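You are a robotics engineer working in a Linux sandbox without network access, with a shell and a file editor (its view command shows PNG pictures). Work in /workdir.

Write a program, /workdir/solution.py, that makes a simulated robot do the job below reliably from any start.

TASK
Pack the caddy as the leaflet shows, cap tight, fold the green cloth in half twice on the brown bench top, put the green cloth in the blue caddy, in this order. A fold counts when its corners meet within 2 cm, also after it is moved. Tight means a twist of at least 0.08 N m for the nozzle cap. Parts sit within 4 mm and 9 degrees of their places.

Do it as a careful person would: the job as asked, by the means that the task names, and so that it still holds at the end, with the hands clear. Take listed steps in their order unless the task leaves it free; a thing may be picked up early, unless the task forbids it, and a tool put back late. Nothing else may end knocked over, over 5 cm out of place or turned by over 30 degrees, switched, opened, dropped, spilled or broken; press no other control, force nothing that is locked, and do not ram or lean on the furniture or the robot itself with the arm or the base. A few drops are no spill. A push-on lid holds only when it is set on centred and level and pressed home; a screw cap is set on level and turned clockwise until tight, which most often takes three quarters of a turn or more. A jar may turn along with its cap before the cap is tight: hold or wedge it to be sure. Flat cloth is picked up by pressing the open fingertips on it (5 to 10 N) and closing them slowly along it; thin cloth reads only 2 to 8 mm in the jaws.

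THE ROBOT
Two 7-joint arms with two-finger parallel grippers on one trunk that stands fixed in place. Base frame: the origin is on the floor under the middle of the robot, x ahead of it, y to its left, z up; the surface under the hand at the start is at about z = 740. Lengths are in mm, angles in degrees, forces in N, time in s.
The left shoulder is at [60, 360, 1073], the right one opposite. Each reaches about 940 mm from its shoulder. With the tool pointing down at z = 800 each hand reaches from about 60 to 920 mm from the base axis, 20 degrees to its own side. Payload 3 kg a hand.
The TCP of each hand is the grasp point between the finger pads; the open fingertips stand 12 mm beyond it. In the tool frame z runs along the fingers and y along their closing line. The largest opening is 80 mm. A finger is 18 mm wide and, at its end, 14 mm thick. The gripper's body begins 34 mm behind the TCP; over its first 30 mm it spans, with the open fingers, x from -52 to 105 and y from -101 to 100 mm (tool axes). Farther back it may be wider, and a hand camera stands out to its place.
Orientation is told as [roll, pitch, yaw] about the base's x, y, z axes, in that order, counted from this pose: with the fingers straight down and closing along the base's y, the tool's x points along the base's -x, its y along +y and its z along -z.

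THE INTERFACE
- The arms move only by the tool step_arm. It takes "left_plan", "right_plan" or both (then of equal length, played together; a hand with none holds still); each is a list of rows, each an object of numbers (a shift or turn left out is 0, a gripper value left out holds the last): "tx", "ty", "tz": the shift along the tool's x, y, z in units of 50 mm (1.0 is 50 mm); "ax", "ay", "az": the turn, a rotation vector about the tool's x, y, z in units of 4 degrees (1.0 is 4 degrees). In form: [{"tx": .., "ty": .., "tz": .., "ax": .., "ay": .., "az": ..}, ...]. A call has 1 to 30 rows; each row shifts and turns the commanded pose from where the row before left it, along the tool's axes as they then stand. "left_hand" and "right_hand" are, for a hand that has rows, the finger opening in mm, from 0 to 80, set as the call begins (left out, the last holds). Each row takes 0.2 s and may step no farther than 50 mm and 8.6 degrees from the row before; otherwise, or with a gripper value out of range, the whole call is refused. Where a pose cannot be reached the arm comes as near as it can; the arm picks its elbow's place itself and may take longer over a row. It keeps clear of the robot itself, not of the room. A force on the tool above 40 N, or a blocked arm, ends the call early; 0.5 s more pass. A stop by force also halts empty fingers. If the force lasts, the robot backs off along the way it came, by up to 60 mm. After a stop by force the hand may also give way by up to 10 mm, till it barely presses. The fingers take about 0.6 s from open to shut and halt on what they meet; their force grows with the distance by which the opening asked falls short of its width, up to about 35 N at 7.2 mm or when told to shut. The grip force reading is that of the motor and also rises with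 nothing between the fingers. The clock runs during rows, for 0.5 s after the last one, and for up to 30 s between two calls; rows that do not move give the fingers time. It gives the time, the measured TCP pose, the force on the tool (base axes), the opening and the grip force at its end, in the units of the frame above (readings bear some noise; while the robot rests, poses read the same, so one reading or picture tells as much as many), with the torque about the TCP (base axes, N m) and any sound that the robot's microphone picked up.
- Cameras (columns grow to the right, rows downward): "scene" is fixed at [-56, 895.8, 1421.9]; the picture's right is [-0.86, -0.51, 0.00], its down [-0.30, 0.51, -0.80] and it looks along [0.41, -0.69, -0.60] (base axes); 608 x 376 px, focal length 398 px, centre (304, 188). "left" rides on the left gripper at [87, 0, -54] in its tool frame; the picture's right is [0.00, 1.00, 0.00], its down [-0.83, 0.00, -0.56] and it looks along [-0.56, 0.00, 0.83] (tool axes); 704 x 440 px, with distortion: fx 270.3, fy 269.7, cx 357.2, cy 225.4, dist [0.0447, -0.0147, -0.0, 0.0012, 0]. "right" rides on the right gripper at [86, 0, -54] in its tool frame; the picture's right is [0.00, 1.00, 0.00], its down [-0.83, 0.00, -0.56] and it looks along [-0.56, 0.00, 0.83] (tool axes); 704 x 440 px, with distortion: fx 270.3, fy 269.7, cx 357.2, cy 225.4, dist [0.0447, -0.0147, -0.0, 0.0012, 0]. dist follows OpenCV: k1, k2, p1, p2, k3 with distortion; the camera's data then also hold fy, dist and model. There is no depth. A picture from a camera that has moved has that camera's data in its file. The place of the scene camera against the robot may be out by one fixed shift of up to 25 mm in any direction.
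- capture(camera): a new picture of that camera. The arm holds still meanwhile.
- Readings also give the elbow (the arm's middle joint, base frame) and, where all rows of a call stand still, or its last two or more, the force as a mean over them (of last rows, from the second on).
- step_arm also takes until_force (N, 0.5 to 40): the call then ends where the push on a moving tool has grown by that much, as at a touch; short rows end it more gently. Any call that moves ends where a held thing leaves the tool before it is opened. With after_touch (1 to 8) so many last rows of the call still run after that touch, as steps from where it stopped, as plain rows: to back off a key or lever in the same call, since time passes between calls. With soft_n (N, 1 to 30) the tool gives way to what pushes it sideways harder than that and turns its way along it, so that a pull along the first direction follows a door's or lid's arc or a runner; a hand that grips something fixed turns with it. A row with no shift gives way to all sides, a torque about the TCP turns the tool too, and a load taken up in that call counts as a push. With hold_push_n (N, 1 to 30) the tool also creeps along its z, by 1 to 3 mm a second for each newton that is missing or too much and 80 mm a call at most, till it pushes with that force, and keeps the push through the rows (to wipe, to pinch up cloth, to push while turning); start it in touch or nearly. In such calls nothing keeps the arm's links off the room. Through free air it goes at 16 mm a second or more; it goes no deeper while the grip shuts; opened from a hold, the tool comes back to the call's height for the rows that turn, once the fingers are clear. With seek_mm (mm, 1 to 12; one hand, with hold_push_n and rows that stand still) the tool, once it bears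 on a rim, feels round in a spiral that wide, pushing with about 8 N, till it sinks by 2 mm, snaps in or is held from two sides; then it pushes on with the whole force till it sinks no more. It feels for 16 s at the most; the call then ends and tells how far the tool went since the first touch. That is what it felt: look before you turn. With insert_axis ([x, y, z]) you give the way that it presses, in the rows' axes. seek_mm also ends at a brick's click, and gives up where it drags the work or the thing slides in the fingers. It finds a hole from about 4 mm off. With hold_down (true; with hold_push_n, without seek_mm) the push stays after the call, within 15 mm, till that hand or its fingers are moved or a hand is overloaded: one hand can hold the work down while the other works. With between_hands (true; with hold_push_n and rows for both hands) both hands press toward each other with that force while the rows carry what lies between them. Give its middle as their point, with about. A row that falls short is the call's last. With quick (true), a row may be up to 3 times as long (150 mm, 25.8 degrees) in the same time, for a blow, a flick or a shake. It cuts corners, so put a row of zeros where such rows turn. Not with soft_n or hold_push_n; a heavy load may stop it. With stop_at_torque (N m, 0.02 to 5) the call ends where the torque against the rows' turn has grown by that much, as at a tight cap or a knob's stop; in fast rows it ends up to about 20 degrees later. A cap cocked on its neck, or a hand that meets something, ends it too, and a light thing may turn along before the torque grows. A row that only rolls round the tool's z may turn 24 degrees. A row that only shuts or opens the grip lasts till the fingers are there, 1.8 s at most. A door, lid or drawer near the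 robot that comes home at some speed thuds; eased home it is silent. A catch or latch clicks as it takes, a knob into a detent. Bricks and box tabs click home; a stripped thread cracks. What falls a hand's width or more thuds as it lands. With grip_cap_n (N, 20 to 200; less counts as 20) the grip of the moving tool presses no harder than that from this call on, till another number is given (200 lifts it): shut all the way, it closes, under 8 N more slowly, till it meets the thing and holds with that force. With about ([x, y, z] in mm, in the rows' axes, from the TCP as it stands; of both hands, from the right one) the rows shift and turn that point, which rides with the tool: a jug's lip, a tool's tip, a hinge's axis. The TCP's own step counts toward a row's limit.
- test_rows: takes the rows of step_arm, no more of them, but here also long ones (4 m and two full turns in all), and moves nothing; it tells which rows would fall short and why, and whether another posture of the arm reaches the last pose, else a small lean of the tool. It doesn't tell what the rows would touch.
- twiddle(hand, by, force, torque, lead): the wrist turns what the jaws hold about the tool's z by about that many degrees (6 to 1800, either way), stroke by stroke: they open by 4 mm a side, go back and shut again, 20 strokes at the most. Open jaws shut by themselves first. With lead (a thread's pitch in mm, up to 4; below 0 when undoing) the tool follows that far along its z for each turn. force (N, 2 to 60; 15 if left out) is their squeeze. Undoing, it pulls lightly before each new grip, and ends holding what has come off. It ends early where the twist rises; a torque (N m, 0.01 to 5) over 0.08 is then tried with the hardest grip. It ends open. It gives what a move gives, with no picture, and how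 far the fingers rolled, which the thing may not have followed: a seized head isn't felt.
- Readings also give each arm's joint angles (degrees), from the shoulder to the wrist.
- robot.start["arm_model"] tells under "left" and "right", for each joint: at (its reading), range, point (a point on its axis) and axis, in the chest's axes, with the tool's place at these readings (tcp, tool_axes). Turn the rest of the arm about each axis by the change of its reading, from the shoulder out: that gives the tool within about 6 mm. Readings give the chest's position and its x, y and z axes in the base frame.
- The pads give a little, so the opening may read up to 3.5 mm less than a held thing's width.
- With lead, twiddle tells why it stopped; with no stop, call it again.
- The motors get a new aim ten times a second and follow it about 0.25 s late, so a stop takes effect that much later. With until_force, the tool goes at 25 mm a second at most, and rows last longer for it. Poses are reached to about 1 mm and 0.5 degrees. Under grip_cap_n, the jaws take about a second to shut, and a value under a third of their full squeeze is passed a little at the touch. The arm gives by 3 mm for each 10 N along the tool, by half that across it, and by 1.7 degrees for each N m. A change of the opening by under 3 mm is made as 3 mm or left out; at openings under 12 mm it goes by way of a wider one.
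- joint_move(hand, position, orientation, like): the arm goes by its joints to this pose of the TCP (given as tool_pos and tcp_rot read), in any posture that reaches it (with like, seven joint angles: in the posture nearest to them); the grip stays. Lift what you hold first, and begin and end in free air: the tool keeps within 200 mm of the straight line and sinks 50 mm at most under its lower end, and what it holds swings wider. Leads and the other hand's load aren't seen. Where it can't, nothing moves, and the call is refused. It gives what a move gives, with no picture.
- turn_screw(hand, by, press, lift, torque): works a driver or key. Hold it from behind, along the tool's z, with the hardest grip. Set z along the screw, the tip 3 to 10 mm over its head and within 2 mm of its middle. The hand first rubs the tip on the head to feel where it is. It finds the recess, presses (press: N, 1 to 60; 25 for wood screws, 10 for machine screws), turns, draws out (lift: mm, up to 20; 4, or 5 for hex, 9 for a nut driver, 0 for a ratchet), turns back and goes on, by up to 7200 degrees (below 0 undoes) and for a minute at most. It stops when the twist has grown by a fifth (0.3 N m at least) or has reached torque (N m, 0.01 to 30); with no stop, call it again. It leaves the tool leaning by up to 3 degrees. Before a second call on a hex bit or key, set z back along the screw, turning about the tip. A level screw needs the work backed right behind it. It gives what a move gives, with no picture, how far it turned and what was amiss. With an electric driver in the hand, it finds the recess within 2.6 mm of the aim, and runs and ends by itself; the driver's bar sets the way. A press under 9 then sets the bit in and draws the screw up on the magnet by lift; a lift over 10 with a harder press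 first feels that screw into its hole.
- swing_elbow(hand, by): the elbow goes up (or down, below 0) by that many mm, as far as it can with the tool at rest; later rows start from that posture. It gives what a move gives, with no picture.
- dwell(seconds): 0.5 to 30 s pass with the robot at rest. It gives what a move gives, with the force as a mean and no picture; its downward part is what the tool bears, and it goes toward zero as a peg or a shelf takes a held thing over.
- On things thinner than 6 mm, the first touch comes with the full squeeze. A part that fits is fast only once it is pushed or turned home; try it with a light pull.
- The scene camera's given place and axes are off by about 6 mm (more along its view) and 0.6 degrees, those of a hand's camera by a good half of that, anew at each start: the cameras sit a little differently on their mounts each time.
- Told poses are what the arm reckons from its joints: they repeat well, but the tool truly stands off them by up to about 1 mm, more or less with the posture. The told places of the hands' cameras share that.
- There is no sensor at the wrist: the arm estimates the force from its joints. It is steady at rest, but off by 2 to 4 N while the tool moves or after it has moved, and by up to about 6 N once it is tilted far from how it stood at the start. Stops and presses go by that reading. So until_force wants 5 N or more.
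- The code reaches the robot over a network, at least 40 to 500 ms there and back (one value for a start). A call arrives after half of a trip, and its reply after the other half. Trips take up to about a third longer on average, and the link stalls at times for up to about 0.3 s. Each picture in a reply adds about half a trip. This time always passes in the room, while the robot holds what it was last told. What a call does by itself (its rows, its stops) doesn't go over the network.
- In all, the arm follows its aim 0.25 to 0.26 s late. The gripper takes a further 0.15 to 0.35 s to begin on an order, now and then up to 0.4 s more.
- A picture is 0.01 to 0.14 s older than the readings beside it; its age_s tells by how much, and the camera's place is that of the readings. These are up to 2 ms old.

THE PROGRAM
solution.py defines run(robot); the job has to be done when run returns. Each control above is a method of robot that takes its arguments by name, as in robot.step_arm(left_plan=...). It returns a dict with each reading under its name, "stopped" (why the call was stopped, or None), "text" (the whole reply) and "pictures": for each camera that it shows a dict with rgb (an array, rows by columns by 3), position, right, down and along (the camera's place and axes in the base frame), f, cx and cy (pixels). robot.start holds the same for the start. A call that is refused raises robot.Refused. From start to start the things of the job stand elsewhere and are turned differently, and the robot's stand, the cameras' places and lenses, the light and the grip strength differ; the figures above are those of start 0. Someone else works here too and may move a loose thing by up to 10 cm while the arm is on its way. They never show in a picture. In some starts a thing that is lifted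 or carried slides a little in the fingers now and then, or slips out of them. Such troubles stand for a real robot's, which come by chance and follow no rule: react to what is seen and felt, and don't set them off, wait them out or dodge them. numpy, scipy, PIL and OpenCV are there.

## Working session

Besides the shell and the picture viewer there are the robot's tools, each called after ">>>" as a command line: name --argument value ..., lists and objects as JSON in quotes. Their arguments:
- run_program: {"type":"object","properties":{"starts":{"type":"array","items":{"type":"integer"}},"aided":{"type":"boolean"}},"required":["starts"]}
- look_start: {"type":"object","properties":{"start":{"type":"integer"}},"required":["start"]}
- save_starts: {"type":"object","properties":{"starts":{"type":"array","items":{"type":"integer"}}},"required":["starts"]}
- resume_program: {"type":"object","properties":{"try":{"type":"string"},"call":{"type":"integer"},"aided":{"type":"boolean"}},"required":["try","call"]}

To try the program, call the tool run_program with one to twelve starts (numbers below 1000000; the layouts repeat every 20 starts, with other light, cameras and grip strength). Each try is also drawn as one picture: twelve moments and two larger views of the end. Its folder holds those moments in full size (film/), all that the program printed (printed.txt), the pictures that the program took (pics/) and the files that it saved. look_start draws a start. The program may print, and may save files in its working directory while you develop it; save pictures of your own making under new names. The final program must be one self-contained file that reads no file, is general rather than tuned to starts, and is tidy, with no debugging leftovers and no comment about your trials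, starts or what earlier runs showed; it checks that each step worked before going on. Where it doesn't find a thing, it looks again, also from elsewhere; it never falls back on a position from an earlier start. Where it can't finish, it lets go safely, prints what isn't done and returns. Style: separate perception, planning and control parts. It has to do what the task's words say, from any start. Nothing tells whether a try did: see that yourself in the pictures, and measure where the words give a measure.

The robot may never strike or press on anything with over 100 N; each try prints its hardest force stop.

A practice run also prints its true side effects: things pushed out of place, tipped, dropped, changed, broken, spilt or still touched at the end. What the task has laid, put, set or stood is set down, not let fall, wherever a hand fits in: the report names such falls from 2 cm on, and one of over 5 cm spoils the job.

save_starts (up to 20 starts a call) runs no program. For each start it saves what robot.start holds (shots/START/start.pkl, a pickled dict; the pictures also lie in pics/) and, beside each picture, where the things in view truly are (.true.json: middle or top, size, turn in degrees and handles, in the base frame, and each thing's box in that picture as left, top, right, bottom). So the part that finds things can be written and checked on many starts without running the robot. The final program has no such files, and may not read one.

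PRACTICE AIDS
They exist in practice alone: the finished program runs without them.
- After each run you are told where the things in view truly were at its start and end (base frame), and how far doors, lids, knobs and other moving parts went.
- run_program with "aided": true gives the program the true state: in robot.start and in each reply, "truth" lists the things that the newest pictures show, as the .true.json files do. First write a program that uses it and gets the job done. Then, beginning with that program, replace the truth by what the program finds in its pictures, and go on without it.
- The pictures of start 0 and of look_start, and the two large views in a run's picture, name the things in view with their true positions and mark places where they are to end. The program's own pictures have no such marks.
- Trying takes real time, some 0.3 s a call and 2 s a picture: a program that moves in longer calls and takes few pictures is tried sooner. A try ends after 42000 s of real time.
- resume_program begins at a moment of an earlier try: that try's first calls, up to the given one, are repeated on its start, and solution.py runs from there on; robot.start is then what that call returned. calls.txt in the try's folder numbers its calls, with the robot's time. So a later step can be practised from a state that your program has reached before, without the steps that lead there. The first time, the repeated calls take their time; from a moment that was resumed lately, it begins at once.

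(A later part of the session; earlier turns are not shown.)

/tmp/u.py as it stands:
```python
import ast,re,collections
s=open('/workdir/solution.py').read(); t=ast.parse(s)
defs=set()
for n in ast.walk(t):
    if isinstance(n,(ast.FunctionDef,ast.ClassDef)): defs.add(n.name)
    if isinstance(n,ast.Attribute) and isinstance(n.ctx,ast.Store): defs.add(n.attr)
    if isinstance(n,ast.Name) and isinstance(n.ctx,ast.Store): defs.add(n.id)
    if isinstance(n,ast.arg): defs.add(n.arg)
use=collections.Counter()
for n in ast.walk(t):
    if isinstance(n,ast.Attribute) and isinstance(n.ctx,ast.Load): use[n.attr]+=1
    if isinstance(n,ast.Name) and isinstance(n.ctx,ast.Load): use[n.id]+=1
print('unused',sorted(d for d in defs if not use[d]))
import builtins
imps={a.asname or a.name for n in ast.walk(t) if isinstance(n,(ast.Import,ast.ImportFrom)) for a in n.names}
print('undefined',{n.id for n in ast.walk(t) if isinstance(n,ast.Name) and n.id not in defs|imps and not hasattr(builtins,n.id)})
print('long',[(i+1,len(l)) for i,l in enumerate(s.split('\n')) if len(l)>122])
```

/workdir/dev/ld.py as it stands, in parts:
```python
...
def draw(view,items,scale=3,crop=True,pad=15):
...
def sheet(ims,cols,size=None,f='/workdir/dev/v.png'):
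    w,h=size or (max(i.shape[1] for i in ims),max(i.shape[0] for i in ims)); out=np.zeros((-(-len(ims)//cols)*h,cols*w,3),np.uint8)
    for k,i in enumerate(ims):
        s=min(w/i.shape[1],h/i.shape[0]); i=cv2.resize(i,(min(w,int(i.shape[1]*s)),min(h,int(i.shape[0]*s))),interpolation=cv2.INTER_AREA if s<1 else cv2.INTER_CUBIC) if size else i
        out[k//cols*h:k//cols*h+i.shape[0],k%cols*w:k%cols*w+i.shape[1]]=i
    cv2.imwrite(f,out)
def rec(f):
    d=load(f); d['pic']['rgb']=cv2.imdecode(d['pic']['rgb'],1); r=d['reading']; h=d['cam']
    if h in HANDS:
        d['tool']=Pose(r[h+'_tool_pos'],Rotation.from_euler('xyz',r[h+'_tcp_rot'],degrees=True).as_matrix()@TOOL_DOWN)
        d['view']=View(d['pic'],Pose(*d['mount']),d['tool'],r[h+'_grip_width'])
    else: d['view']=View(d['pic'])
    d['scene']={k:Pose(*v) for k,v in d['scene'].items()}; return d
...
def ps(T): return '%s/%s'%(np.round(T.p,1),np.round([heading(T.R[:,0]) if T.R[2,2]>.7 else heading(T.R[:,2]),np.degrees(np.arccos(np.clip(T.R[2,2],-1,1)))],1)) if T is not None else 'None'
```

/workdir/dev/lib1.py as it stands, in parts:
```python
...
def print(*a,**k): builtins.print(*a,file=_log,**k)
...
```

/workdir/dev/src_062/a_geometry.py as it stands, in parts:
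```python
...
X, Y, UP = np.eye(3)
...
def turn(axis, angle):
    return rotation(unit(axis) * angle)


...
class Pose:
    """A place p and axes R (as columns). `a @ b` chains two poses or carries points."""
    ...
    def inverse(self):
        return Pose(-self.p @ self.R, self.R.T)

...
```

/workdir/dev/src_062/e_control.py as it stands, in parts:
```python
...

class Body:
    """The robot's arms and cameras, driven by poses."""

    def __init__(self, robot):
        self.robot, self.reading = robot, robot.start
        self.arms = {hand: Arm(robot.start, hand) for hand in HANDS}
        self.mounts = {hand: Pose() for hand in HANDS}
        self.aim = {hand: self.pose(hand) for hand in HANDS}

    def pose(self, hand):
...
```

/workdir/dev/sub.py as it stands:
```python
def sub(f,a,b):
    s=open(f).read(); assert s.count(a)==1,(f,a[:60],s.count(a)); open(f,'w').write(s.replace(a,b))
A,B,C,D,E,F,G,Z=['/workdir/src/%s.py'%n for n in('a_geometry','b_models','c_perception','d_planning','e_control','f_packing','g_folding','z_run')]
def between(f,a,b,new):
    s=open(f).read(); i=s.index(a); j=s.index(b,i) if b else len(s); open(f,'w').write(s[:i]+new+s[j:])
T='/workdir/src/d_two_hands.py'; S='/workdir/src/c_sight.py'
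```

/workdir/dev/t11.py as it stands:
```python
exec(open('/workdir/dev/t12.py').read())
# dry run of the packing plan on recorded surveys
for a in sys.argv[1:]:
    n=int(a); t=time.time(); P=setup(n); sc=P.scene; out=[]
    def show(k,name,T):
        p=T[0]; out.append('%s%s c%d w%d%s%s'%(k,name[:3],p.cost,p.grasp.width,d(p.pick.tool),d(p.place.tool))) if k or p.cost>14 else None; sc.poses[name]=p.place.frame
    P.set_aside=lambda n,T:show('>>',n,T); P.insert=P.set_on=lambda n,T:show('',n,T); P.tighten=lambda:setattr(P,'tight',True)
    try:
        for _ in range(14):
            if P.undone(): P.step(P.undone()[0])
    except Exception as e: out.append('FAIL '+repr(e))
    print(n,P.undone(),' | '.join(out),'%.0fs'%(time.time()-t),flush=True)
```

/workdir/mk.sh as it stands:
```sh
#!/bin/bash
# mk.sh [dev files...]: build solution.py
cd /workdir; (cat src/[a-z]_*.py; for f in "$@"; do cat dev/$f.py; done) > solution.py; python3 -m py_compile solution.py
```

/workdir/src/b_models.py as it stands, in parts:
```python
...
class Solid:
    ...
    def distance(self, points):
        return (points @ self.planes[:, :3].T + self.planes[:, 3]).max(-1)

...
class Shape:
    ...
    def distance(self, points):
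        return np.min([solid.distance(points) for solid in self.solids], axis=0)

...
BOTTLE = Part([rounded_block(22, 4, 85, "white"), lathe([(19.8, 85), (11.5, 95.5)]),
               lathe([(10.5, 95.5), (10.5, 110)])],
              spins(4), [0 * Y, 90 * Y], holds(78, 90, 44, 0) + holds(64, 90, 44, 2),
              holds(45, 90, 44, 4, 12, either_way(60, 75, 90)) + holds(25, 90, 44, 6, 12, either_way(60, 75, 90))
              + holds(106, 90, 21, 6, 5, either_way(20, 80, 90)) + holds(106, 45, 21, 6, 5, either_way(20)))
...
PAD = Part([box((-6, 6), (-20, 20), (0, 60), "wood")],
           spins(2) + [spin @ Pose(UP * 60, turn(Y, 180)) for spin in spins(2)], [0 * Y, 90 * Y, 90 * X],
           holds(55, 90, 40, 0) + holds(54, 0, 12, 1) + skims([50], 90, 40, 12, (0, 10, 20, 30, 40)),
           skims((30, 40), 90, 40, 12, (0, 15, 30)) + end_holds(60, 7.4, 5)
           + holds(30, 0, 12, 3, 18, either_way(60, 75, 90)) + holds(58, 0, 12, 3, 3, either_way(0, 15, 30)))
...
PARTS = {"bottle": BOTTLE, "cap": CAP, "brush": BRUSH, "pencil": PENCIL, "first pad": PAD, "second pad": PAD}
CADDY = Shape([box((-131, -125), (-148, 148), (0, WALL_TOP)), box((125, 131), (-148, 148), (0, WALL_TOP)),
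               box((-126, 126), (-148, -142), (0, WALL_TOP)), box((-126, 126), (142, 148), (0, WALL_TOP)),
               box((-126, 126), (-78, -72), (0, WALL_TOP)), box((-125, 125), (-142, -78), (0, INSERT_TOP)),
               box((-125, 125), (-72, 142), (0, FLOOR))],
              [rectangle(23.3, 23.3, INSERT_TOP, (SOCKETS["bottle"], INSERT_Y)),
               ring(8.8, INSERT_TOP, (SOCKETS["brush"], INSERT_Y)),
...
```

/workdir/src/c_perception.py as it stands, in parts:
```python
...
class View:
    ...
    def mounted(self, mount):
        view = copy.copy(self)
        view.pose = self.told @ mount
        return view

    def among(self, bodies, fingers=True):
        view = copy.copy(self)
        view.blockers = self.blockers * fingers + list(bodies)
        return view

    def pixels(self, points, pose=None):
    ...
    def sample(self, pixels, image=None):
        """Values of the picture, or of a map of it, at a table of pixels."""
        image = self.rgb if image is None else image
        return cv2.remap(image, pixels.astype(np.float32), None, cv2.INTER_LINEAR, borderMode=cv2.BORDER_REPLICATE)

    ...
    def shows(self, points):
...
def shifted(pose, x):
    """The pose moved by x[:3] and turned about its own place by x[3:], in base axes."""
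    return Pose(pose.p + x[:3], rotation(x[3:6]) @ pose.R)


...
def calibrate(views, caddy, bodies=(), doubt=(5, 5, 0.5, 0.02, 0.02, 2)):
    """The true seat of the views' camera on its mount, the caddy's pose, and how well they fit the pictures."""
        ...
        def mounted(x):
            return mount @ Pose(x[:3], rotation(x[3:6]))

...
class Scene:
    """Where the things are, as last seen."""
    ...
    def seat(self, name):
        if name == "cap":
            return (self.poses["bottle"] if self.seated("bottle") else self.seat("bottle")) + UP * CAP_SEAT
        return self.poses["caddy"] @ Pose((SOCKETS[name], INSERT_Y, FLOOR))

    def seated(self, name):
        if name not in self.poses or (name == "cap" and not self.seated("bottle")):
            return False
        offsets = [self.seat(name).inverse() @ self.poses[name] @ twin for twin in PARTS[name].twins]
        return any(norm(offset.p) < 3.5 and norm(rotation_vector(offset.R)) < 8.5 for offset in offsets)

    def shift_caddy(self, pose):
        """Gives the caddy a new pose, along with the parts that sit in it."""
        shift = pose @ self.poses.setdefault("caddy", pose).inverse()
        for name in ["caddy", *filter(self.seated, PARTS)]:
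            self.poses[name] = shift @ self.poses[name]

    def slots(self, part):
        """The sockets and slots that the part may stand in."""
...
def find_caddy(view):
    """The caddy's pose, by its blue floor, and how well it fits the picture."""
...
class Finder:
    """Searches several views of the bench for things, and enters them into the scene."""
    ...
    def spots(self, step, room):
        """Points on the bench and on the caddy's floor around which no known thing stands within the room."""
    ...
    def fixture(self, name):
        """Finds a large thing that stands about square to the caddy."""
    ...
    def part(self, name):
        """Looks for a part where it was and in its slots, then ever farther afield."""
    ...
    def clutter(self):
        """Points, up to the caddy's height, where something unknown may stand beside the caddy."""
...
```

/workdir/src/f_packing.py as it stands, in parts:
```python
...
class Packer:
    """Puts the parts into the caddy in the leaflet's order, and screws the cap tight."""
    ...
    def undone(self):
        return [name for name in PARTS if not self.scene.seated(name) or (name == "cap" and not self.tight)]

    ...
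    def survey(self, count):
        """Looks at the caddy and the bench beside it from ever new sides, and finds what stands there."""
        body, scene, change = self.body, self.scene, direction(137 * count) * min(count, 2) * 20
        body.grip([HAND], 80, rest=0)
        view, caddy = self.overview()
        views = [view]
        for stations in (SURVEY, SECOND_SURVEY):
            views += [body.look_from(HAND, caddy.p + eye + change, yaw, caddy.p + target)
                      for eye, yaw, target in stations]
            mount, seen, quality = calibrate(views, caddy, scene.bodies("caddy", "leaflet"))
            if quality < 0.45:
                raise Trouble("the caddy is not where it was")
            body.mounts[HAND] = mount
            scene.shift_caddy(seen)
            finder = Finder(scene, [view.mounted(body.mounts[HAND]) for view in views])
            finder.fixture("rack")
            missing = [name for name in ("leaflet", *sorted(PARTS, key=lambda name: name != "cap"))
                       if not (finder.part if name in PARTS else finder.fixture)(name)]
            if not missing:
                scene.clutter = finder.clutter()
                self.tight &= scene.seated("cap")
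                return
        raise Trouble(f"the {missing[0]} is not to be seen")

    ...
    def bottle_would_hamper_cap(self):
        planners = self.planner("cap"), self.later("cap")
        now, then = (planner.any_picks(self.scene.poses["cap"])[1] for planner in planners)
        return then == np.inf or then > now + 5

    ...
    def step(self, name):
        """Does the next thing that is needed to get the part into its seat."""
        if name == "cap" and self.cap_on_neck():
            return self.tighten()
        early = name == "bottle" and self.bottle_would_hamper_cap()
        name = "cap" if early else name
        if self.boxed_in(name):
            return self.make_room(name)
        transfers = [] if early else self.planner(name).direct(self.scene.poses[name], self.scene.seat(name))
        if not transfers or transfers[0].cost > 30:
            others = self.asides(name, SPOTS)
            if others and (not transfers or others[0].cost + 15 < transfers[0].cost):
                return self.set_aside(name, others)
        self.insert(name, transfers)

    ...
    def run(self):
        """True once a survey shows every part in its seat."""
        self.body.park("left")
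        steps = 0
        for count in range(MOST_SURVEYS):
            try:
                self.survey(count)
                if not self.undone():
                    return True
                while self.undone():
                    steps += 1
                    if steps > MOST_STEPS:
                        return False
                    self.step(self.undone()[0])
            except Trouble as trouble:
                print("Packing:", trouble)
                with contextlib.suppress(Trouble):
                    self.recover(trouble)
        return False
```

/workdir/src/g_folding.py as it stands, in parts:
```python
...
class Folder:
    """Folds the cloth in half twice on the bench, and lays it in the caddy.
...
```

```bash
cd /workdir; r=runs/064_start840; tail -45 $r/log.txt | cut -c1-250; grep -n "enter first\|enter second" $r/log.txt | cut -c1-200
```

```text
   #1458 joint t2393(8305) enter  r [453.9, -331.7, 1050.2] [-0.2, -6.3, 80.1] F[-0.9, 0.1, 0.0] w80.0 q[2, -26, 0, 149, 7, 56, -82] 
   #1459 step_ t2394(8307) reach  r [421.4, -330.3, 996.2] [0.2, -6.4, 80.0] F[-0.3, -3.0, -1.1] w80.0 q[3, -28, -1, 159, 8, 48, -83] 
   #1460 pic v118 survey>look_from>look
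calibrate [ 1.  -3.3 -3.9] [0.16, -0.03, 0.07] [420.7 -59.7 739.5]/[-0.  0.] q0.82 [3.0s]
enter rack [ 388.4 -270.1  740.5]/[-0.   0.1] q0.87  [0.0s]
enter leaflet [701.7 -25.1 740.9]/[-0.8  0.6] q0.74  [0.0s]
enter cap [ 509.3 -394.6  774.5]/[ 46.4 157.9] q0.25  [0.0s]
enter bottle [742.9 175.8 775.6]/[48.4 44.3] q0.67  [0.0s]
enter brush [ 456.4 -170.6  745.9]/[2.3 0.2] q0.68  [0.0s]
enter pencil [ 413.7 -170.7  745.7]/[179.    0.8] q0.70  [0.0s]
enter first pad [421.2 -67.4 745.2]/[179.1   0. ] q0.91  [0.0s]
enter second pad [ 371.  -168.6  745.3]/[0.3 0. ] q0.80  [0.0s]
   #1461 step_ t2428(8655) enter  r [386.4, 78.4, 1017.5] [-0.1, 6.5, -0.5] F[0.1, 1.4, -0.8] w80.0 q[10, 7, 43, 120, 0, 59, 53] 
   #1462 pic v119 survey>look_from>look
   #1463 step_ t2431(8664) enter  r [545.2, 37.7, 1023.0] [0.3, 2.7, 44.8] F[1.7, -0.7, -2.4] w80.0 q[3, 22, 41, 101, -16, 65, 5] 
   #1464 pic v120 survey>look_from>look
   #1465 step_ t2435(8679) enter  r [409.2, -370.3, 1000.5] [0.3, 3.7, -0.2] F[0.6, -1.4, -2.5] w80.0 q[-21, -29, 19, 157, 12, 56, -11] 
   #1466 pic v121 survey>look_from>look
   #1467 step_ t2439(8694) enter  r [584.9, -307.5, 989.7] [0.4, 19.3, 90.2] F[1.4, 0.7, -2.7] w80.0 q[-14, 5, 25, 125, -25, 57, -64] 
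   #1468 pic v122 survey>look_from>look
calibrate [ 0.9 -3.1 -4.1] [0.17, 0.0, -0.02] [420.5 -59.9 739.8]/[0.1 0. ] q0.76 [5.4s]
Traceback (most recent call last):
  File "solution.py", line 2357, in run
    try: _run(Spy(robot))
         ~~~~^^^^^^^^^^^^
  File "solution.py", line 2366, in _run
    print(P.run(), Folder(body,scene).run())
          ~~~~~^^
  File "solution.py", line 1966, in run
    self.survey(count)
    ~~~~~~~~~~~^^^^^^^
  File "solution.py", line 1724, in survey
    finder = Finder(scene, [view.mounted(body.mounts[HAND]) for view in views])
  File "solution.py", line 759, in __init__
    balance(views, scene.poses["caddy"])
    ~~~~~~~^^^^^^^^^^^^^^^^^^^^^^^^^^^^^
  File "solution.py", line 679, in balance
    samples = [view.sample(view.pixels(spots[view.among([(CADDY, caddy)]).shows(spots)])[None], view.chroma)[0]
               ~~~~~~~~~~~^^^^^^^^^^^^^^^^^^^^^^^^^^^^^^^^^^^^^^^^^^^^^^^^^^^^^^^^^^^^^^^^^^^^^^^^^^^^^^^^^^
  File "solution.py", line 440, in sample
    return cv2.remap(image, pixels.astype(np.float32), None, cv2.INTER_LINEAR, borderMode=cv2.BORDER_REPLICATE)
           ~~~~~~~~~^^^^^^^^^^^^^^^^^^^^^^^^^^^^^^^^^^^^^^^^^^^^^^^^^^^^^^^^^^^^^^^^^^^^^^^^^^^^^^^^^^^^^^^^^^^
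cv2.error: OpenCV(4.12.0) /io/opencv/modules/imgproc/src/imgwarp.cpp:1703: error: (-215:Assertion failed) !_map1.empty() in function 'remap'


19:enter first pad [ 326.4 -169.9  745.5]/[-0.  0.] q0.79  [0.0s]
20:enter second pad [ 371.1 -170.5  745.5]/[-0.  0.] q0.79  [0.0s]
237:enter first pad [ 324.8 -173.7  769. ]/[-3.8  0.5] q0.76  [0.0s]
238:enter second pad [ 371.6 -168.9  745.5]/[-0.1  0. ] q0.82  [0.0s]
451:enter first pad [ 325.3 -185.2  762.8]/[-179.2   44.5] q0.69  [0.0s]
452:enter second pad [ 371.5 -169.   745.9]/[0.1 0. ] q0.84  [0.0s]
696:enter first pad [420.3 -34.1 745.7]/[179.6   0. ] q0.88  [0.0s]
697:enter second pad [ 370.7 -169.1  745.6]/[0.1 0. ] q0.79  [0.0s]
912:enter first pad [419.5 -39.8 745.4]/[-179.8    0. ] q0.91  [0.0s]
913:enter second pad [ 371.1 -169.   745.6]/[0.1 0. ] q0.80  [0.0s]
1129:enter first pad [420.4 -44.  745.2]/[180.   0.] q0.89  [0.0s]
1130:enter second pad [ 371.3 -168.7  745.3]/[-0.1  0. ] q0.82  [0.0s]
1347:enter first pad [420.7 -50.7 745.1]/[-179.9    0. ] q0.89  [0.0s]
1348:enter second pad [ 371.4 -168.7  745.4]/[-0.1  0. ] q0.75  [0.0s]
1387:enter first pad [419.8 -56.9 745.5]/[-0.2  0. ] q0.91  [0.0s]
1388:enter second pad [ 371.5 -168.7  745.4]/[-0.1  0. ] q0.80  [0.0s]
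1604:enter first pad [420.5 -62.8 745.2]/[179.6   0. ] q0.85  [0.0s]
1605:enter second pad [ 371.3 -168.5  745.2]/[-0.1  0. ] q0.80  [0.0s]
1687:enter first pad [421.2 -67.4 745.2]/[179.1   0. ] q0.91  [0.0s]
1688:enter second pad [ 371.  -168.6  745.3]/[0.3 0. ] q0.80  [0.0s]
```

View /workdir/runs/064_start840/film.png

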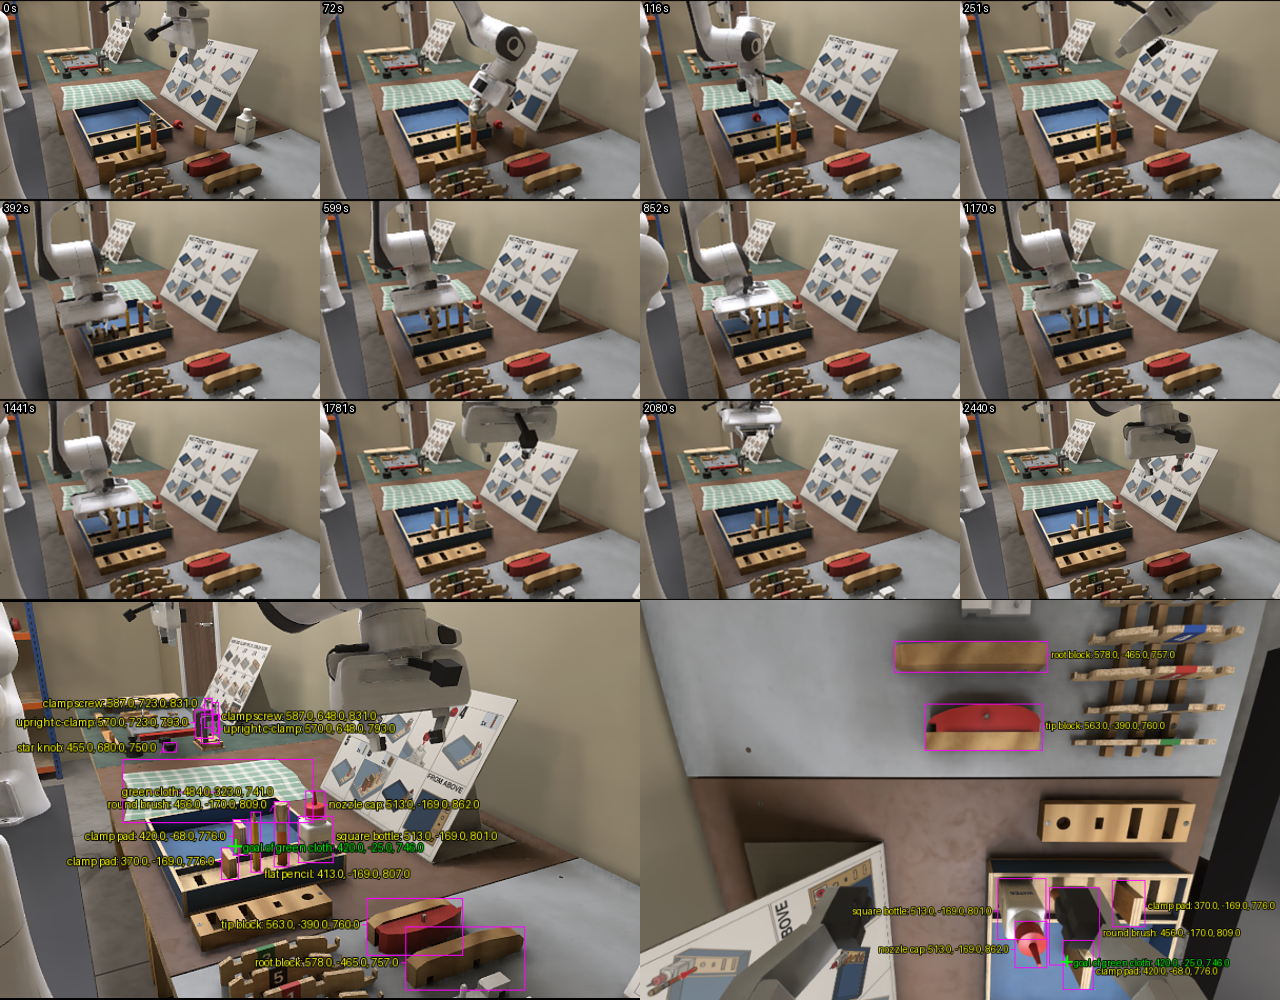

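```bash
cd /workdir; export OMP_NUM_THREADS=1; r=runs/064_start840; sed -n 1594,1680p $r/log.txt | grep -v "push_in\|step_ .*take" | cut -c1-190; cat > /tmp/c.py <<'EOF'
exec(open('/workdir/dev/ld.py').read())
ims=[]
for k in range(114,123):
    d=rec('runs/064_start840/v%03d.pkl'%k); v=d['view']; sc=d['scene']
    ims.append(draw(v,[(BOTTLE.shape,sc['bottle']),(CADDY,sc['caddy'])],scale=1,crop=False))
    print(k,d['where'][-40:],ps(sc['caddy']),ps(sc['bottle']),ps(sc.get('cap')))
sheet(ims,3,(520,325))
EOF
python3 /tmp/c.py
```

```text
   #1398 pic v105 survey>look_from>look
   #1399 step_ t2301(8103) enter  r [495.4, -339.5, 994.7] [-0.1, -5.7, 79.9] F[-0.7, -0.7, -0.6] w80.0 q[-17, -14, 18, 146, 14, 47, -89] 
   #1400 pic v106 survey>look_from>look
calibrate [ 1.2 -3.8 -3.8] [0.12, -0.04, 0.09] [420.7 -59.7 739.1]/[-0.1  0. ] q0.81 [3.0s]
enter rack [ 388.3 -270.1  740.3]/[-0.1  0.1] q0.80  [0.0s]
enter leaflet [700.4 -25.5 740.8]/[-0.6  0.5] q0.67  [0.0s]
enter cap [ 513.3 -169.7  841.3]/[-0.3  0. ] q0.82  [0.0s]
enter bottle [ 513.4 -169.6  745.1]/[-0.3  0. ] q0.65  [0.0s]
enter brush [ 456.5 -170.4  745.2]/[-0.1  0. ] q0.75  [0.0s]
enter pencil [ 413.3 -169.3  745.1]/[-0.1  0. ] q0.73  [0.0s]
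enter first pad [420.5 -62.8 745.2]/[179.6   0. ] q0.85  [0.0s]
enter second pad [ 371.3 -168.5  745.2]/[-0.1  0. ] q0.80  [0.0s]
direct n7 c27 w12/30 (89,-50) (89,-50) rows True [1.0s]
== TAKE first pad
   #1401 step_ t2312(8125) enter  r [449.9, -9.9, 1050.0] [0.0, 50.0, 89.5] F[2.5, 0.7, -1.5] w80.0 q[14, 31, 50, 92, -42, 116, -22] 
   #1403 pic v107 step>insert>take>sight>look
refit first pad [419.7 -62.9 745.2]/[179.9   0. ] q0.87  [0.0s]
refit first pad [419.7 -62.9 745.2]/[179.9   0. ] q0.87  [0.0s]
   #1405 pic v108 step>insert>take>sight>look
refit first pad [419.4 -62.8 745.1]/[179.9   0. ] q0.87  [0.0s]
refit first pad [419.4 -62.8 745.1]/[179.9   0. ] q0.87  [0.0s]
   #1407 step_ t2322(8142) grip  r [419.2, -62.9, 799.2] [0.0, 50.0, 90.0] F[2.6, 1.6, -3.0] w12.2 q[13, 46, 41, 111, -52, 91, -5] 
   #1410 step_ t2327(8154) bring  r [371.7, -169.4, 968.6] [-0.1, 50.2, 89.6] F[1.6, 1.6, -2.1] w12.2 q[-9, 1, 57, 137, -31, 85, -27] 
   #1411 pic v109 step>insert>bring>watch_grasp>look
refine_grasp d [0. 0. 0.]  [0.1s]
refit caddy [420.  -61.5 739.4]/[0. 0.] q0.72  [0.0s]
   #1412 step_ t2329(8161) insert  r [372.1, -167.4, 855.4] [-0.2, 50.5, 89.4] F[0.0, -3.0, 23.4] w12.2 q[-2, 24, 49, 136, -47, 82, -9] 
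   #1413 pic v110 step>insert>watch_grasp>look
refine_grasp d [0. 0. 0.]  [0.1s]
refit caddy [417.5 -63.8 739.6]/[0.6 0. ] q0.58  [0.0s]
   #1435 step_ t2356(8231) insert  r [370.9, -163.3, 850.5] [0.0, 50.1, 90.7] F[1.6, -1.3, -3.1] w12.2 q[0, 24, 47, 136, -47, 81, -9] 
   #1436 pic v111 step>insert>watch_grasp>look
refine_grasp d [0. 0. 0.]  [0.1s]
refit caddy [418.5 -64.1 739.6]/[0.6 0. ] q0.19  [0.0s]
== RECOVER the caddy is not where it was
   #1437 step_ t2358(8238) withdraw  r [370.3, -162.3, 964.5] [0.1, 50.0, 90.8] F[0.2, 1.1, -2.8] w12.2 q[-5, 2, 54, 137, -32, 85, -26] 
   #1438 step_ t2360(8242) bring  r [417.0, -73.8, 973.0] [0.0, 50.0, 89.6] F[2.5, -1.3, -3.3] w12.2 q[5, 23, 50, 114, -40, 100, -18] 
   #1439 pic v112 recover>set_down>bring>watch_grasp>look
refine_grasp d [0. 0. 0.]  [0.1s]
   #1440 step_ t2362(8249) set_down  r [419.9, -63.0, 829.3] [-0.1, 50.0, 89.6] F[1.1, 1.3, -1.7] w12.2 q[11, 42, 43, 112, -50, 93, -7] 
   #1441 step_ t2364(8254) set_down {'until_force': 6} r [420.1, -63.2, 805.3] [0.0, 49.9, 89.7] F[3.0, 1.7, -1.6] w12.2 q[13, 45, 42, 111, -51, 91, -6] 
   #1442 step_ t2366(8258) set_down {'until_force': 6} r [420.7, -63.3, 799.3] [0.0, 49.9, 89.6] F[3.2, 0.1, -1.2] w12.2 q[13, 46, 41, 110, -52, 91, -5] 
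   #1443 step_ t2367(8261) grip  r [420.6, -63.3, 799.4] [0.0, 49.9, 89.6] F[3.2, 0.0, -1.1] w30.1 q[13, 46, 41, 110, -52, 91, -5] 
   #1444 step_ t2369(8263) let_go  r [420.2, -28.9, 828.2] [0.0, 49.9, 89.6] F[1.2, 0.0, -1.8] w30.1 q[16, 46, 42, 105, -49, 96, -7] 
   #1445 pic v113 recover>set_down>let_go>look
   #1446 step_ t2371(8267) withdraw  r [420.0, -29.3, 921.2] [0.0, 49.8, 89.7] F[2.4, -1.2, -1.6] w30.1 q[12, 36, 48, 106, -44, 102, -12] 
   #1447 step_ t2373(8269) withdraw  r [450.3, -29.1, 1051.2] [0.0, 49.8, 89.7] F[2.5, 1.4, -2.6] w30.1 q[10, 27, 50, 97, -41, 113, -23] 
   #1448 step_ t2374(8272) grip  r [449.9, -29.2, 1051.4] [0.0, 49.9, 89.6] F[2.3, 1.6, -2.3] w80.0 q[10, 27, 50, 97, -42, 113, -23] 
   #1449 step_ t2378(8276) enter  r [543.4, -150.7, 1138.8] [-0.3, 33.0, -0.4] F[-1.8, -0.4, -2.6] w80.0 q[-9, 18, 33, 87, 4, 109, 26] 
   #1450 pic v114 survey>overview>look_from>look
   #1451 step_ t2381(8282) enter  r [355.4, -211.6, 995.8] [0.3, 7.3, 0.0] F[1.0, -0.3, -2.0] w80.0 q[-7, -34, 32, 158, 23, 62, 7] 
   #1452 pic v115 survey>look_from>look
   #1453 step_ t2384(8287) enter  r [431.5, -89.1, 1019.6] [0.0, -7.7, -45.0] F[1.8, 0.4, -1.0] w80.0 q[-26, -25, 62, 140, 19, 53, 68] 
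   #1454 pic v116 survey>look_from>look
   #1455 step_ t2388(8295) enter  r [555.7, -162.0, 982.8] [-0.3, 28.3, 90.1] F[0.8, -1.0, -2.0] w80.0 q[-28, 22, 62, 116, -44, 78, -35] 
   #1456 pic v117 survey>look_from>look
   #1457 step_ t2390(8299) withdraw  r [555.2, -162.1, 1051.8] [-0.3, 28.3, 90.0] F[1.8, -0.6, -1.4] w80.0 q[-31, 15, 66, 112, -37, 83, -42] 
   #1458 joint t2393(8305) enter  r [453.9, -331.7, 1050.2] [-0.2, -6.3, 80.1] F[-0.9, 0.1, 0.0] w80.0 q[2, -26, 0, 149, 7, 56, -82] 
   #1459 step_ t2394(8307) reach  r [421.4, -330.3, 996.2] [0.2, -6.4, 80.0] F[-0.3, -3.0, -1.1] w80.0 q[3, -28, -1, 159, 8, 48, -83] 
   #1460 pic v118 survey>look_from>look
calibrate [ 1.  -3.3 -3.9] [0.16, -0.03, 0.07] [420.7 -59.7 739.5]/[-0.  0.] q0.82 [3.0s]
114 survey>overview>look_from>look [417.5 -63.8 739.6]/[0.6 0. ] [ 507.3 -163.1  745.8]/[0.4 0. ] [ 507.3 -162.8  844.5]/[0.4 0. ]
115 survey>look_from>look [417.5 -63.8 739.6]/[0.6 0. ] [ 507.3 -163.1  745.8]/[0.4 0. ] [ 507.3 -162.8  844.5]/[0.4 0. ]
116 survey>look_from>look [417.5 -63.8 739.6]/[0.6 0. ] [ 507.3 -163.1  745.8]/[0.4 0. ] [ 507.3 -162.8  844.5]/[0.4 0. ]
117 survey>look_from>look [417.5 -63.8 739.6]/[0.6 0. ] [ 507.3 -163.1  745.8]/[0.4 0. ] [ 507.3 -162.8  844.5]/[0.4 0. ]
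118 survey>look_from>look [417.5 -63.8 739.6]/[0.6 0. ] [ 507.3 -163.1  745.8]/[0.4 0. ] [ 507.3 -162.8  844.5]/[0.4 0. ]
119 survey>look_from>look [420.7 -59.7 739.5]/[-0.1  0. ] [742.9 175.8 775.6]/[48.4 44.3] None
120 survey>look_from>look [420.7 -59.7 739.5]/[-0.1  0. ] [742.9 175.8 775.6]/[48.4 44.3] None
121 survey>look_from>look [420.7 -59.7 739.5]/[-0.1  0. ] [742.9 175.8 775.6]/[48.4 44.3] None
122 survey>look_from>look [420.7 -59.7 739.5]/[-0.1  0. ] [742.9 175.8 775.6]/[48.4 44.3] None
```

View /workdir/dev/v.png

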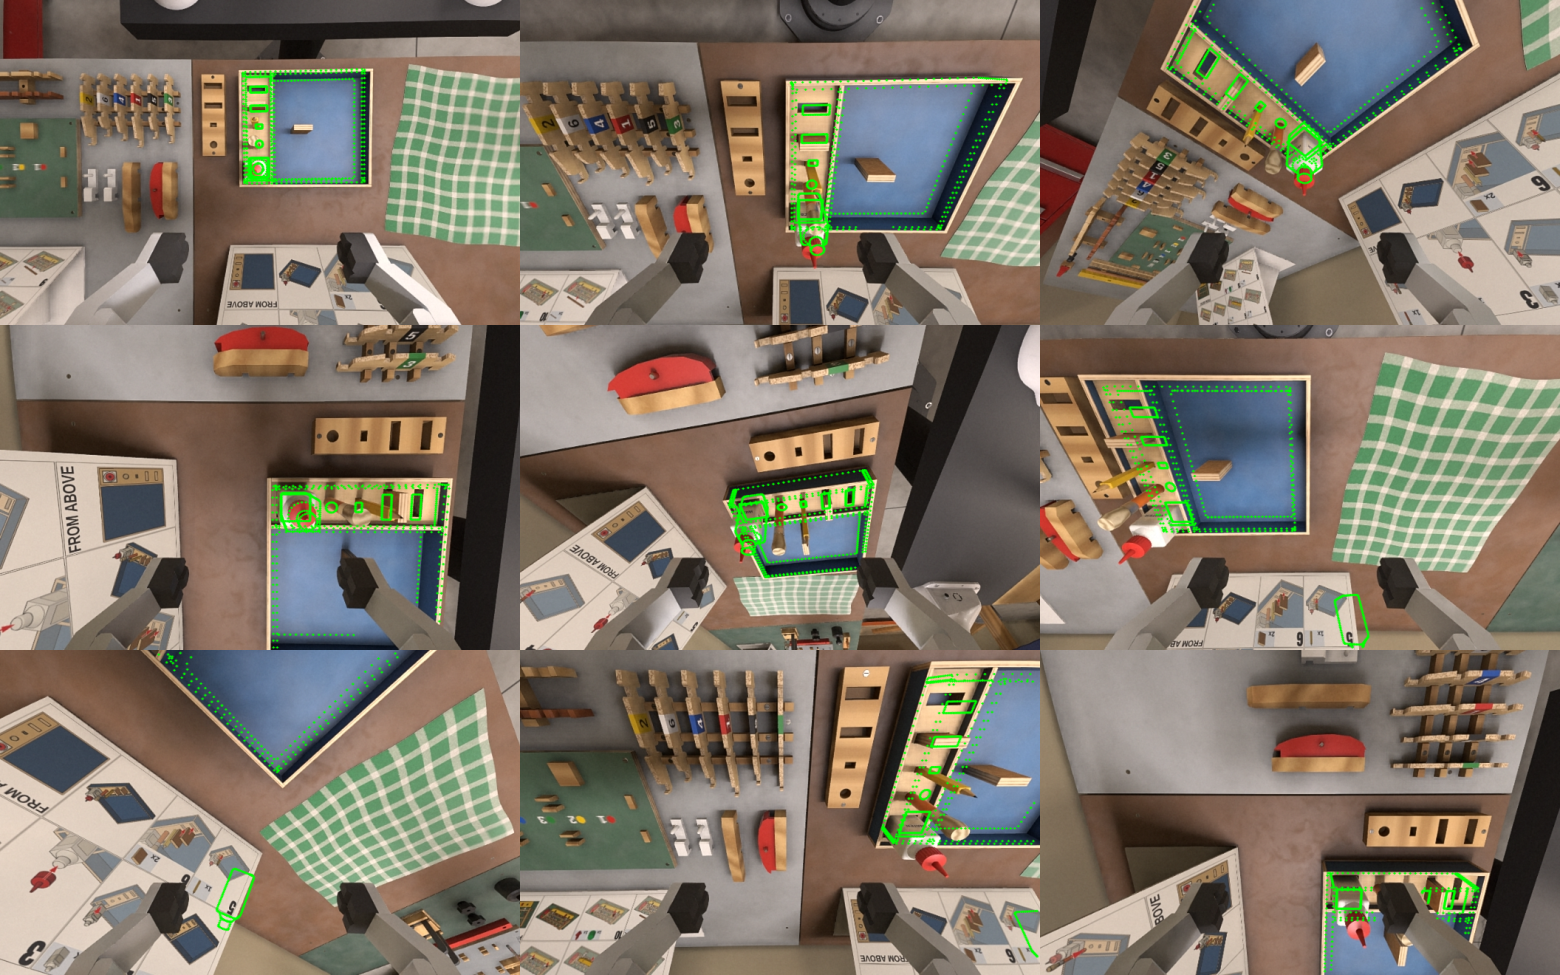

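```bash
cd /workdir; export OMP_NUM_THREADS=1; cat > /tmp/f.py <<'EOF'
exec(open('/workdir/dev/ld.py').read())
for k in (7,60,90,109,114):
    R=rec('runs/064_start840/v%03d.pkl'%k)['scene']['caddy'].R; print('logged',k,'%.1e'%np.abs(R.T@R-np.eye(3)).max())
sc=Scene(); sc.shift_caddy(Pose((420,-60,740),turn(UP,1))); sc.poses['bottle']=sc.seat('bottle'); rng=np.random.default_rng(0)
for n in range(1,41):
    try: sc.shift_caddy(shifted(sc.poses['caddy'],rng.normal(0,.1,6)))
    except Exception as e: print(n,'error'); break
    R=sc.poses['caddy'].R
    if n%10==0: print('calls',n,'%.1e'%np.abs(R.T@R-np.eye(3)).max(),sc.seated('bottle'))
EOF
echo before; python3 /tmp/f.py 2>&1 | grep -v Warn
cat > /tmp/e.py <<'EOF'
exec(open('/workdir/dev/sub.py').read())
sub(C,'''        for name in ["caddy", *filter(self.seated, PARTS)]:
            self.poses[name] = shift @ self.poses[name]
''','''        self.poses.update({name: shift @ self.poses[name] for name in filter(self.seated, PARTS)}, caddy=pose)

    def name_pads(self):
        """The pads are alike, so one that sits in a socket takes that socket's name."""
        names = [name for name in PARTS if PARTS[name] is PAD]
        swapped = copy.copy(self)
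        swapped.poses = {**self.poses, **{name: self.poses[other] for name, other in zip(names, reversed(names))}}
        if sum(map(swapped.seated, names)) > sum(map(self.seated, names)):
            self.poses.update(swapped.poses)

    def intruder(self, name):
        """Another part that lies in or across this one's socket, if any."""
        points = PARTS[name].shape.points
        room = self.seat(name) @ points[points[:, 2] < PAD.height]
        loose = (other for other in PARTS if other != name and not self.seated(other))
        return next((other for other in loose
                     if PARTS[other].shape.distance(self.poses[other].inverse() @ room).min() < -1), None)
''')
sub(C,'''    samples = [view.sample(view.pixels(spots[view.among([(CADDY, caddy)]).shows(spots)])[None], view.chroma)[0]
''','''    samples = [view.sample(view.pixels(spots[None]), view.chroma)[0][view.among([(CADDY, caddy)]).shows(spots)]
''')
sub(F,'''                scene.clutter = finder.clutter()
''','''                scene.name_pads()
                scene.clutter = finder.clutter()
''')
sub(F,'''        early = name == "bottle" and self.bottle_would_hamper_cap()
        name = "cap" if early else name
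''','''        early = "cap" if name == "bottle" and self.bottle_would_hamper_cap() else self.scene.intruder(name)
        name = early or name
''')
sub(E,'''class Body:
''','''SETBACKS = (Trouble, ValueError, cv2.error)  # a picture may show too little to compute with


class Body:
''')
sub(F,'''            except Trouble as trouble:
                print("Packing:", trouble)
                with contextlib.suppress(Trouble):''','''            except SETBACKS as trouble:
                print("Packing:", trouble)
                with contextlib.suppress(*SETBACKS):''')
sub(G,'''            except Trouble as trouble:
                print("Cloth:", trouble)
                troubles += 1
                with contextlib.suppress(Trouble):''','''            except SETBACKS as trouble:
                print("Cloth:", trouble)
                troubles += 1
                with contextlib.suppress(*SETBACKS):''')
EOF
python3 /tmp/e.py; echo after; python3 /tmp/f.py | grep calls
cat > /tmp/g.py <<'EOF'
exec(open('/workdir/dev/ld.py').read())
def survey(ks):
    views=[rec('runs/064_start840/v%03d.pkl'%k)['view'] for k in ks]; c,_=find_caddy(views[0]); m,caddy,q=calibrate(views,c)
    sc=Scene(); sc.shift_caddy(caddy); F=Finder(sc,[v.mounted(m) for v in views]); F.fixture('rack'); F.fixture('leaflet')
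    ok=[F.part(n) for n in sorted(PARTS,key=lambda n:n!='cap')]; return sc,ok
sc,ok=survey(range(0,5)); print(ok,'raw',[n for n in PARTS if not sc.seated(n)],'intruder',sc.intruder('first pad')); sc.name_pads(); print('named',[n for n in PARTS if not sc.seated(n)],[sc.intruder(n) for n in PARTS])
sc,ok=survey(range(114,123)); sc.name_pads(); print('nine views',ok,[n for n in PARTS if not sc.seated(n)],[sc.intruder(n) for n in PARTS])
EOF
(timeout 400 python3 dev/t11.py 201 205 206 209 216 219 > /tmp/d0.txt 2>&1 &); timeout 400 python3 /tmp/g.py; sleep 170; cut -c1-200 /tmp/d0.txt
```

```text
before
  sqnorm = x.dot(x)
  if n%10==0: print('calls',n,'%.1e'%np.abs(R.T@R-np.eye(3)).max(),sc.seated('bottle'))
  return Pose(-self.p @ self.R, self.R.T)
logged 7 3.3e-16
logged 60 1.3e-09
logged 90 7.0e-05
logged 109 2.2e-02
logged 114 1.8e-01
calls 10 5.8e-12 True
calls 20 3.4e-07 True
calls 30 2.0e-02 True
calls 40 inf False
after
calls 10 2.2e-16 True
calls 20 1.3e-15 True
calls 30 1.1e-15 True
calls 40 1.1e-15 True
[np.True_, np.True_, np.True_, np.True_, np.True_, np.True_] raw ['first pad', 'second pad'] intruder None
named [] [None, None, None, None, None, None]
nine views [np.True_, np.True_, np.True_, np.True_, np.True_, np.True_] ['second pad'] [None, None, None, None, None, None]
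201 [] >>cap c27 w16(-159,-15)(120,0) | cap c14 w30(30,20)(104,-70) | bru c16 w16(-74,-50)(-135,-50) 37s
205 [] >>bot c14 w44(-76,-40)(-90,-40) | >>cap c29 w8(158,10)(30,10) | cap c15 w30(30,20)(90,-70) | bru c16 w16(-74,-50)(-134,-50) | fir c27 w12(60,-50)(90,-50) 46s
206 [] cap c15 w30(45,20)(105,-70) | bru c16 w16(-29,-60)(150,-60) | >>sec c62 w40(111,-10)(-180,-10) | >>sec c25 w40(0,20)(-180,-70) 48s
209 [] >>cap c36 w16(-179,0)(-180,0) | cap c16 w30(90,10)(119,-80) | bru c16 w16(-74,-50)(-135,-50) | fir c17 w12(-138,-60)(-90,-60) | sec c15 w40(-67,-20)(0,-20) 32s
216 [] cap c14 w30(115,-20)(149,70) | bru c17 w16(-44,-50)(104,-50) | fir c27 w12(6,-50)(89,-50) 22s
```

```bash
cd /workdir; export OMP_NUM_THREADS=1; cat > /tmp/e.py <<'EOF'
exec(open('/workdir/dev/sub.py').read())
between(C,'''        points = PARTS[name].shape.points
        room =''','''    def slots(self, part):''','''        for other in PARTS:
            if other != name and not self.seated(other):
                points = self.seat(name).inverse() @ self.poses[other] @ PARTS[other].shape.points
                if (PARTS[name].shape.distance(points[points[:, 2] < PAD.height]) < 1).any():
                    return other
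        return None

''')
EOF
python3 /tmp/e.py; (timeout 200 python3 dev/t11.py 203 219 > /tmp/d0.txt 2>&1 &); timeout 400 python3 /tmp/g.py; sleep 60; cut -c1-200 /tmp/d0.txt; ./mk.sh; python3 /tmp/u.py
cat > dev/x27.py <<'EOF'

# ---------------- dev: from the last survey on
def _run(robot):
    body,scene=Body(robot),Scene(); P=Packer(body,scene); P.tight=True; P.survey(0); print('undone',P.undone())
    if not P.undone(): print(Folder(body,scene).run())
EOF
./mk.sh log x27
```

```text
[np.True_, np.True_, np.True_, np.True_, np.True_, np.True_] raw ['first pad', 'second pad'] intruder second pad
named [] [None, None, None, None, None, None]
nine views [np.True_, np.True_, np.True_, np.True_, np.True_, np.True_] ['second pad'] [None, None, None, None, None, None]
203 [] >>cap c21 w16(-20,0)(-30,0) | cap c16 w30(59,10)(120,-80) | bru c16 w16(-74,-50)(-134,-50) 39s
219 [] >>cap c30 w8(145,10)(150,10) | bru c16 w16(-74,-50)(-135,-50) | fir c27 w12(-23,-50)(-90,-50) | >>sec c4 w12(162,0)(120,0) 51s

unused ['_', '__add__', '__init__', '__matmul__']
undefined {'refusal'}
long []
```

>>> resume_program --try "062_start840" --call 169

```text
start 840: the program ran to its end; ended at 747 s after 125 calls; force stops 0; side effects: none; picture: runs/065_start840/film.png
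truly, at the start (base frame, mm): square bottle middle [741.0, -323.0, 795.0], turned -169.0 degrees; round brush middle [453.0, -270.0, 808.0], turned -90.0 degrees; flat pencil middle [407.0, -270.0, 806.0], turned -90.0 degrees; clamp pad middle [301.0, -324.0, 770.0], turned -11.0 degrees; clamp pad middle [604.0, -280.0, 770.0], turned -74.0 degrees; nozzle cap middle [601.0, -163.0, 755.0], turned -84.0 degrees; green cloth middle [484.0, 323.0, 741.0], its own corners [[299.0, 512.0, 741.0], [262.0, 192.0, 741.0], [662.0, 142.0, 741.0], [698.0, 462.0, 741.0]], 100% lying open; brown bench top top [595.0, 135.0, 740.0], turned -90.0 degrees; blue caddy top [420.0, -25.0, 746.0], turned -90.0 degrees; tip block middle [563.0, -390.0, 760.0], turned -90.0 degrees; blue caddy middle [420.0, -60.0, 761.0], turned -90.0 degrees; leaflet middle [793.0, -24.0, 873.0], turned -90.0 degrees; root block middle [578.0, -465.0, 757.0], turned -90.0 degrees; green rib middle [371.0, -372.0, 761.0], turned -90.0 degrees; black rib middle [366.0, -409.0, 761.0], turned -90.0 degrees; red rib middle [377.0, -446.0, 761.0], turned -90.0 degrees
truly, at the end (base frame, mm): square bottle middle [513.0, -170.0, 801.0], turned -91.0 degrees; round brush middle [456.0, -170.0, 809.0], turned 60.0 degrees; flat pencil middle [413.0, -169.0, 807.0], turned -90.0 degrees; clamp pad middle [326.0, -170.0, 776.0], turned 90.0 degrees; clamp pad middle [370.0, -170.0, 776.0], turned 90.0 degrees; nozzle cap middle [513.0, -170.0, 862.0], turned 89.0 degrees; green cloth middle [432.0, -23.0, 750.0], its own corners [[335.0, 37.0, 757.0], [325.0, 36.0, 750.0], [325.0, 38.0, 749.0], [327.0, 38.0, 747.0]], 27% lying open; brown bench top top [595.0, 135.0, 740.0], turned -90.0 degrees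; blue caddy top [420.0, -25.0, 746.0], turned -90.0 degrees; clamp screw middle [587.0, 648.0, 831.0], turned -90.0 degrees; clamp screw middle [587.0, 723.0, 831.0], turned -90.0 degrees; upright c-clamp middle [570.0, 648.0, 793.0], turned -90.0 degrees; upright c-clamp middle [570.0, 723.0, 793.0], turned -90.0 degrees; star knob middle [455.0, 680.0, 750.0], turned -90.0 degrees; blue caddy middle [420.0, -60.0, 761.0], turned -90.0 degrees; star knob middle [455.0, 755.0, 750.0], turned -90.0 degrees
undone []
True
```

```bash
cd /workdir; ./mk.sh; r=$(ls -d runs/* | tail -1); echo $r; grep -n "stopped\|out of reach\|RECOVER\|efused" $r/log.txt | grep -v "as was asked" | cut -c1-460 | head -30
```

```text
runs/065_start840
34:   #24 step_ t457(1198) enter  r [309.8, 331.4, 919.0] [-0.1, -0.1, -7.1] F[-1.1, 1.1, -0.7] w80.0 q[40, 52, 44, 76, -37, 66, 95] ['right hand out of reach, approached as far as the arm can: row 15 (row 15: the arm would meet the other arm; short by 19.0 mm and 0.0 degrees)']
```

```bash
cd /workdir; ./mk.sh; diff dev/solution_062.py solution.py; grep -c "Spy\|truth\|pickle\|open(" solution.py; ls -d runs/* | tail -2
```

```text
630,631c630,647
<         for name in ["caddy", *filter(self.seated, PARTS)]:
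<             self.poses[name] = shift @ self.poses[name]
---
>         self.poses.update({name: shift @ self.poses[name] for name in filter(self.seated, PARTS)}, caddy=pose)
> 
>     def name_pads(self):
>         """The pads are alike, so one that sits in a socket takes that socket's name."""
>         names = [name for name in PARTS if PARTS[name] is PAD]
>         swapped = copy.copy(self)
>         swapped.poses = {**self.poses, **{name: self.poses[other] for name, other in zip(names, reversed(names))}}
>         if sum(map(swapped.seated, names)) > sum(map(self.seated, names)):
>             self.poses.update(swapped.poses)
> 
>     def intruder(self, name):
>         """Another part that lies in or across this one's socket, if any."""
>         for other in PARTS:
>             if other != name and not self.seated(other):
>                 points = self.seat(name).inverse() @ self.poses[other] @ PARTS[other].shape.points
>                 if (PARTS[name].shape.distance(points[points[:, 2] < PAD.height]) < 1).any():
>                     return other
>         return None
679c695
<     samples = [view.sample(view.pixels(spots[view.among([(CADDY, caddy)]).shows(spots)])[None], view.chroma)[0]
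---
>     samples = [view.sample(view.pixels(spots[None]), view.chroma)[0][view.among([(CADDY, caddy)]).shows(spots)]
1539a1556,1558
> SETBACKS = (Trouble, ValueError, cv2.error)  # a picture may show too little to compute with
> 
> 
1728a1748
>                 scene.name_pads()
1929,1930c1949,1950
<         early = name == "bottle" and self.bottle_would_hamper_cap()
<         name = "cap" if early else name
---
>         early = "cap" if name == "bottle" and self.bottle_would_hamper_cap() else self.scene.intruder(name)
>         name = early or name
1974c1994
<             except Trouble as trouble:
---
>             except SETBACKS as trouble:
1976c1996
<                 with contextlib.suppress(Trouble):
---
>                 with contextlib.suppress(*SETBACKS):
2278c2298
<             except Trouble as trouble:
---
>             except SETBACKS as trouble:
2281c2301
<                 with contextlib.suppress(Trouble):
---
>                 with contextlib.suppress(*SETBACKS):
0
runs/064_start840
runs/065_start840
```

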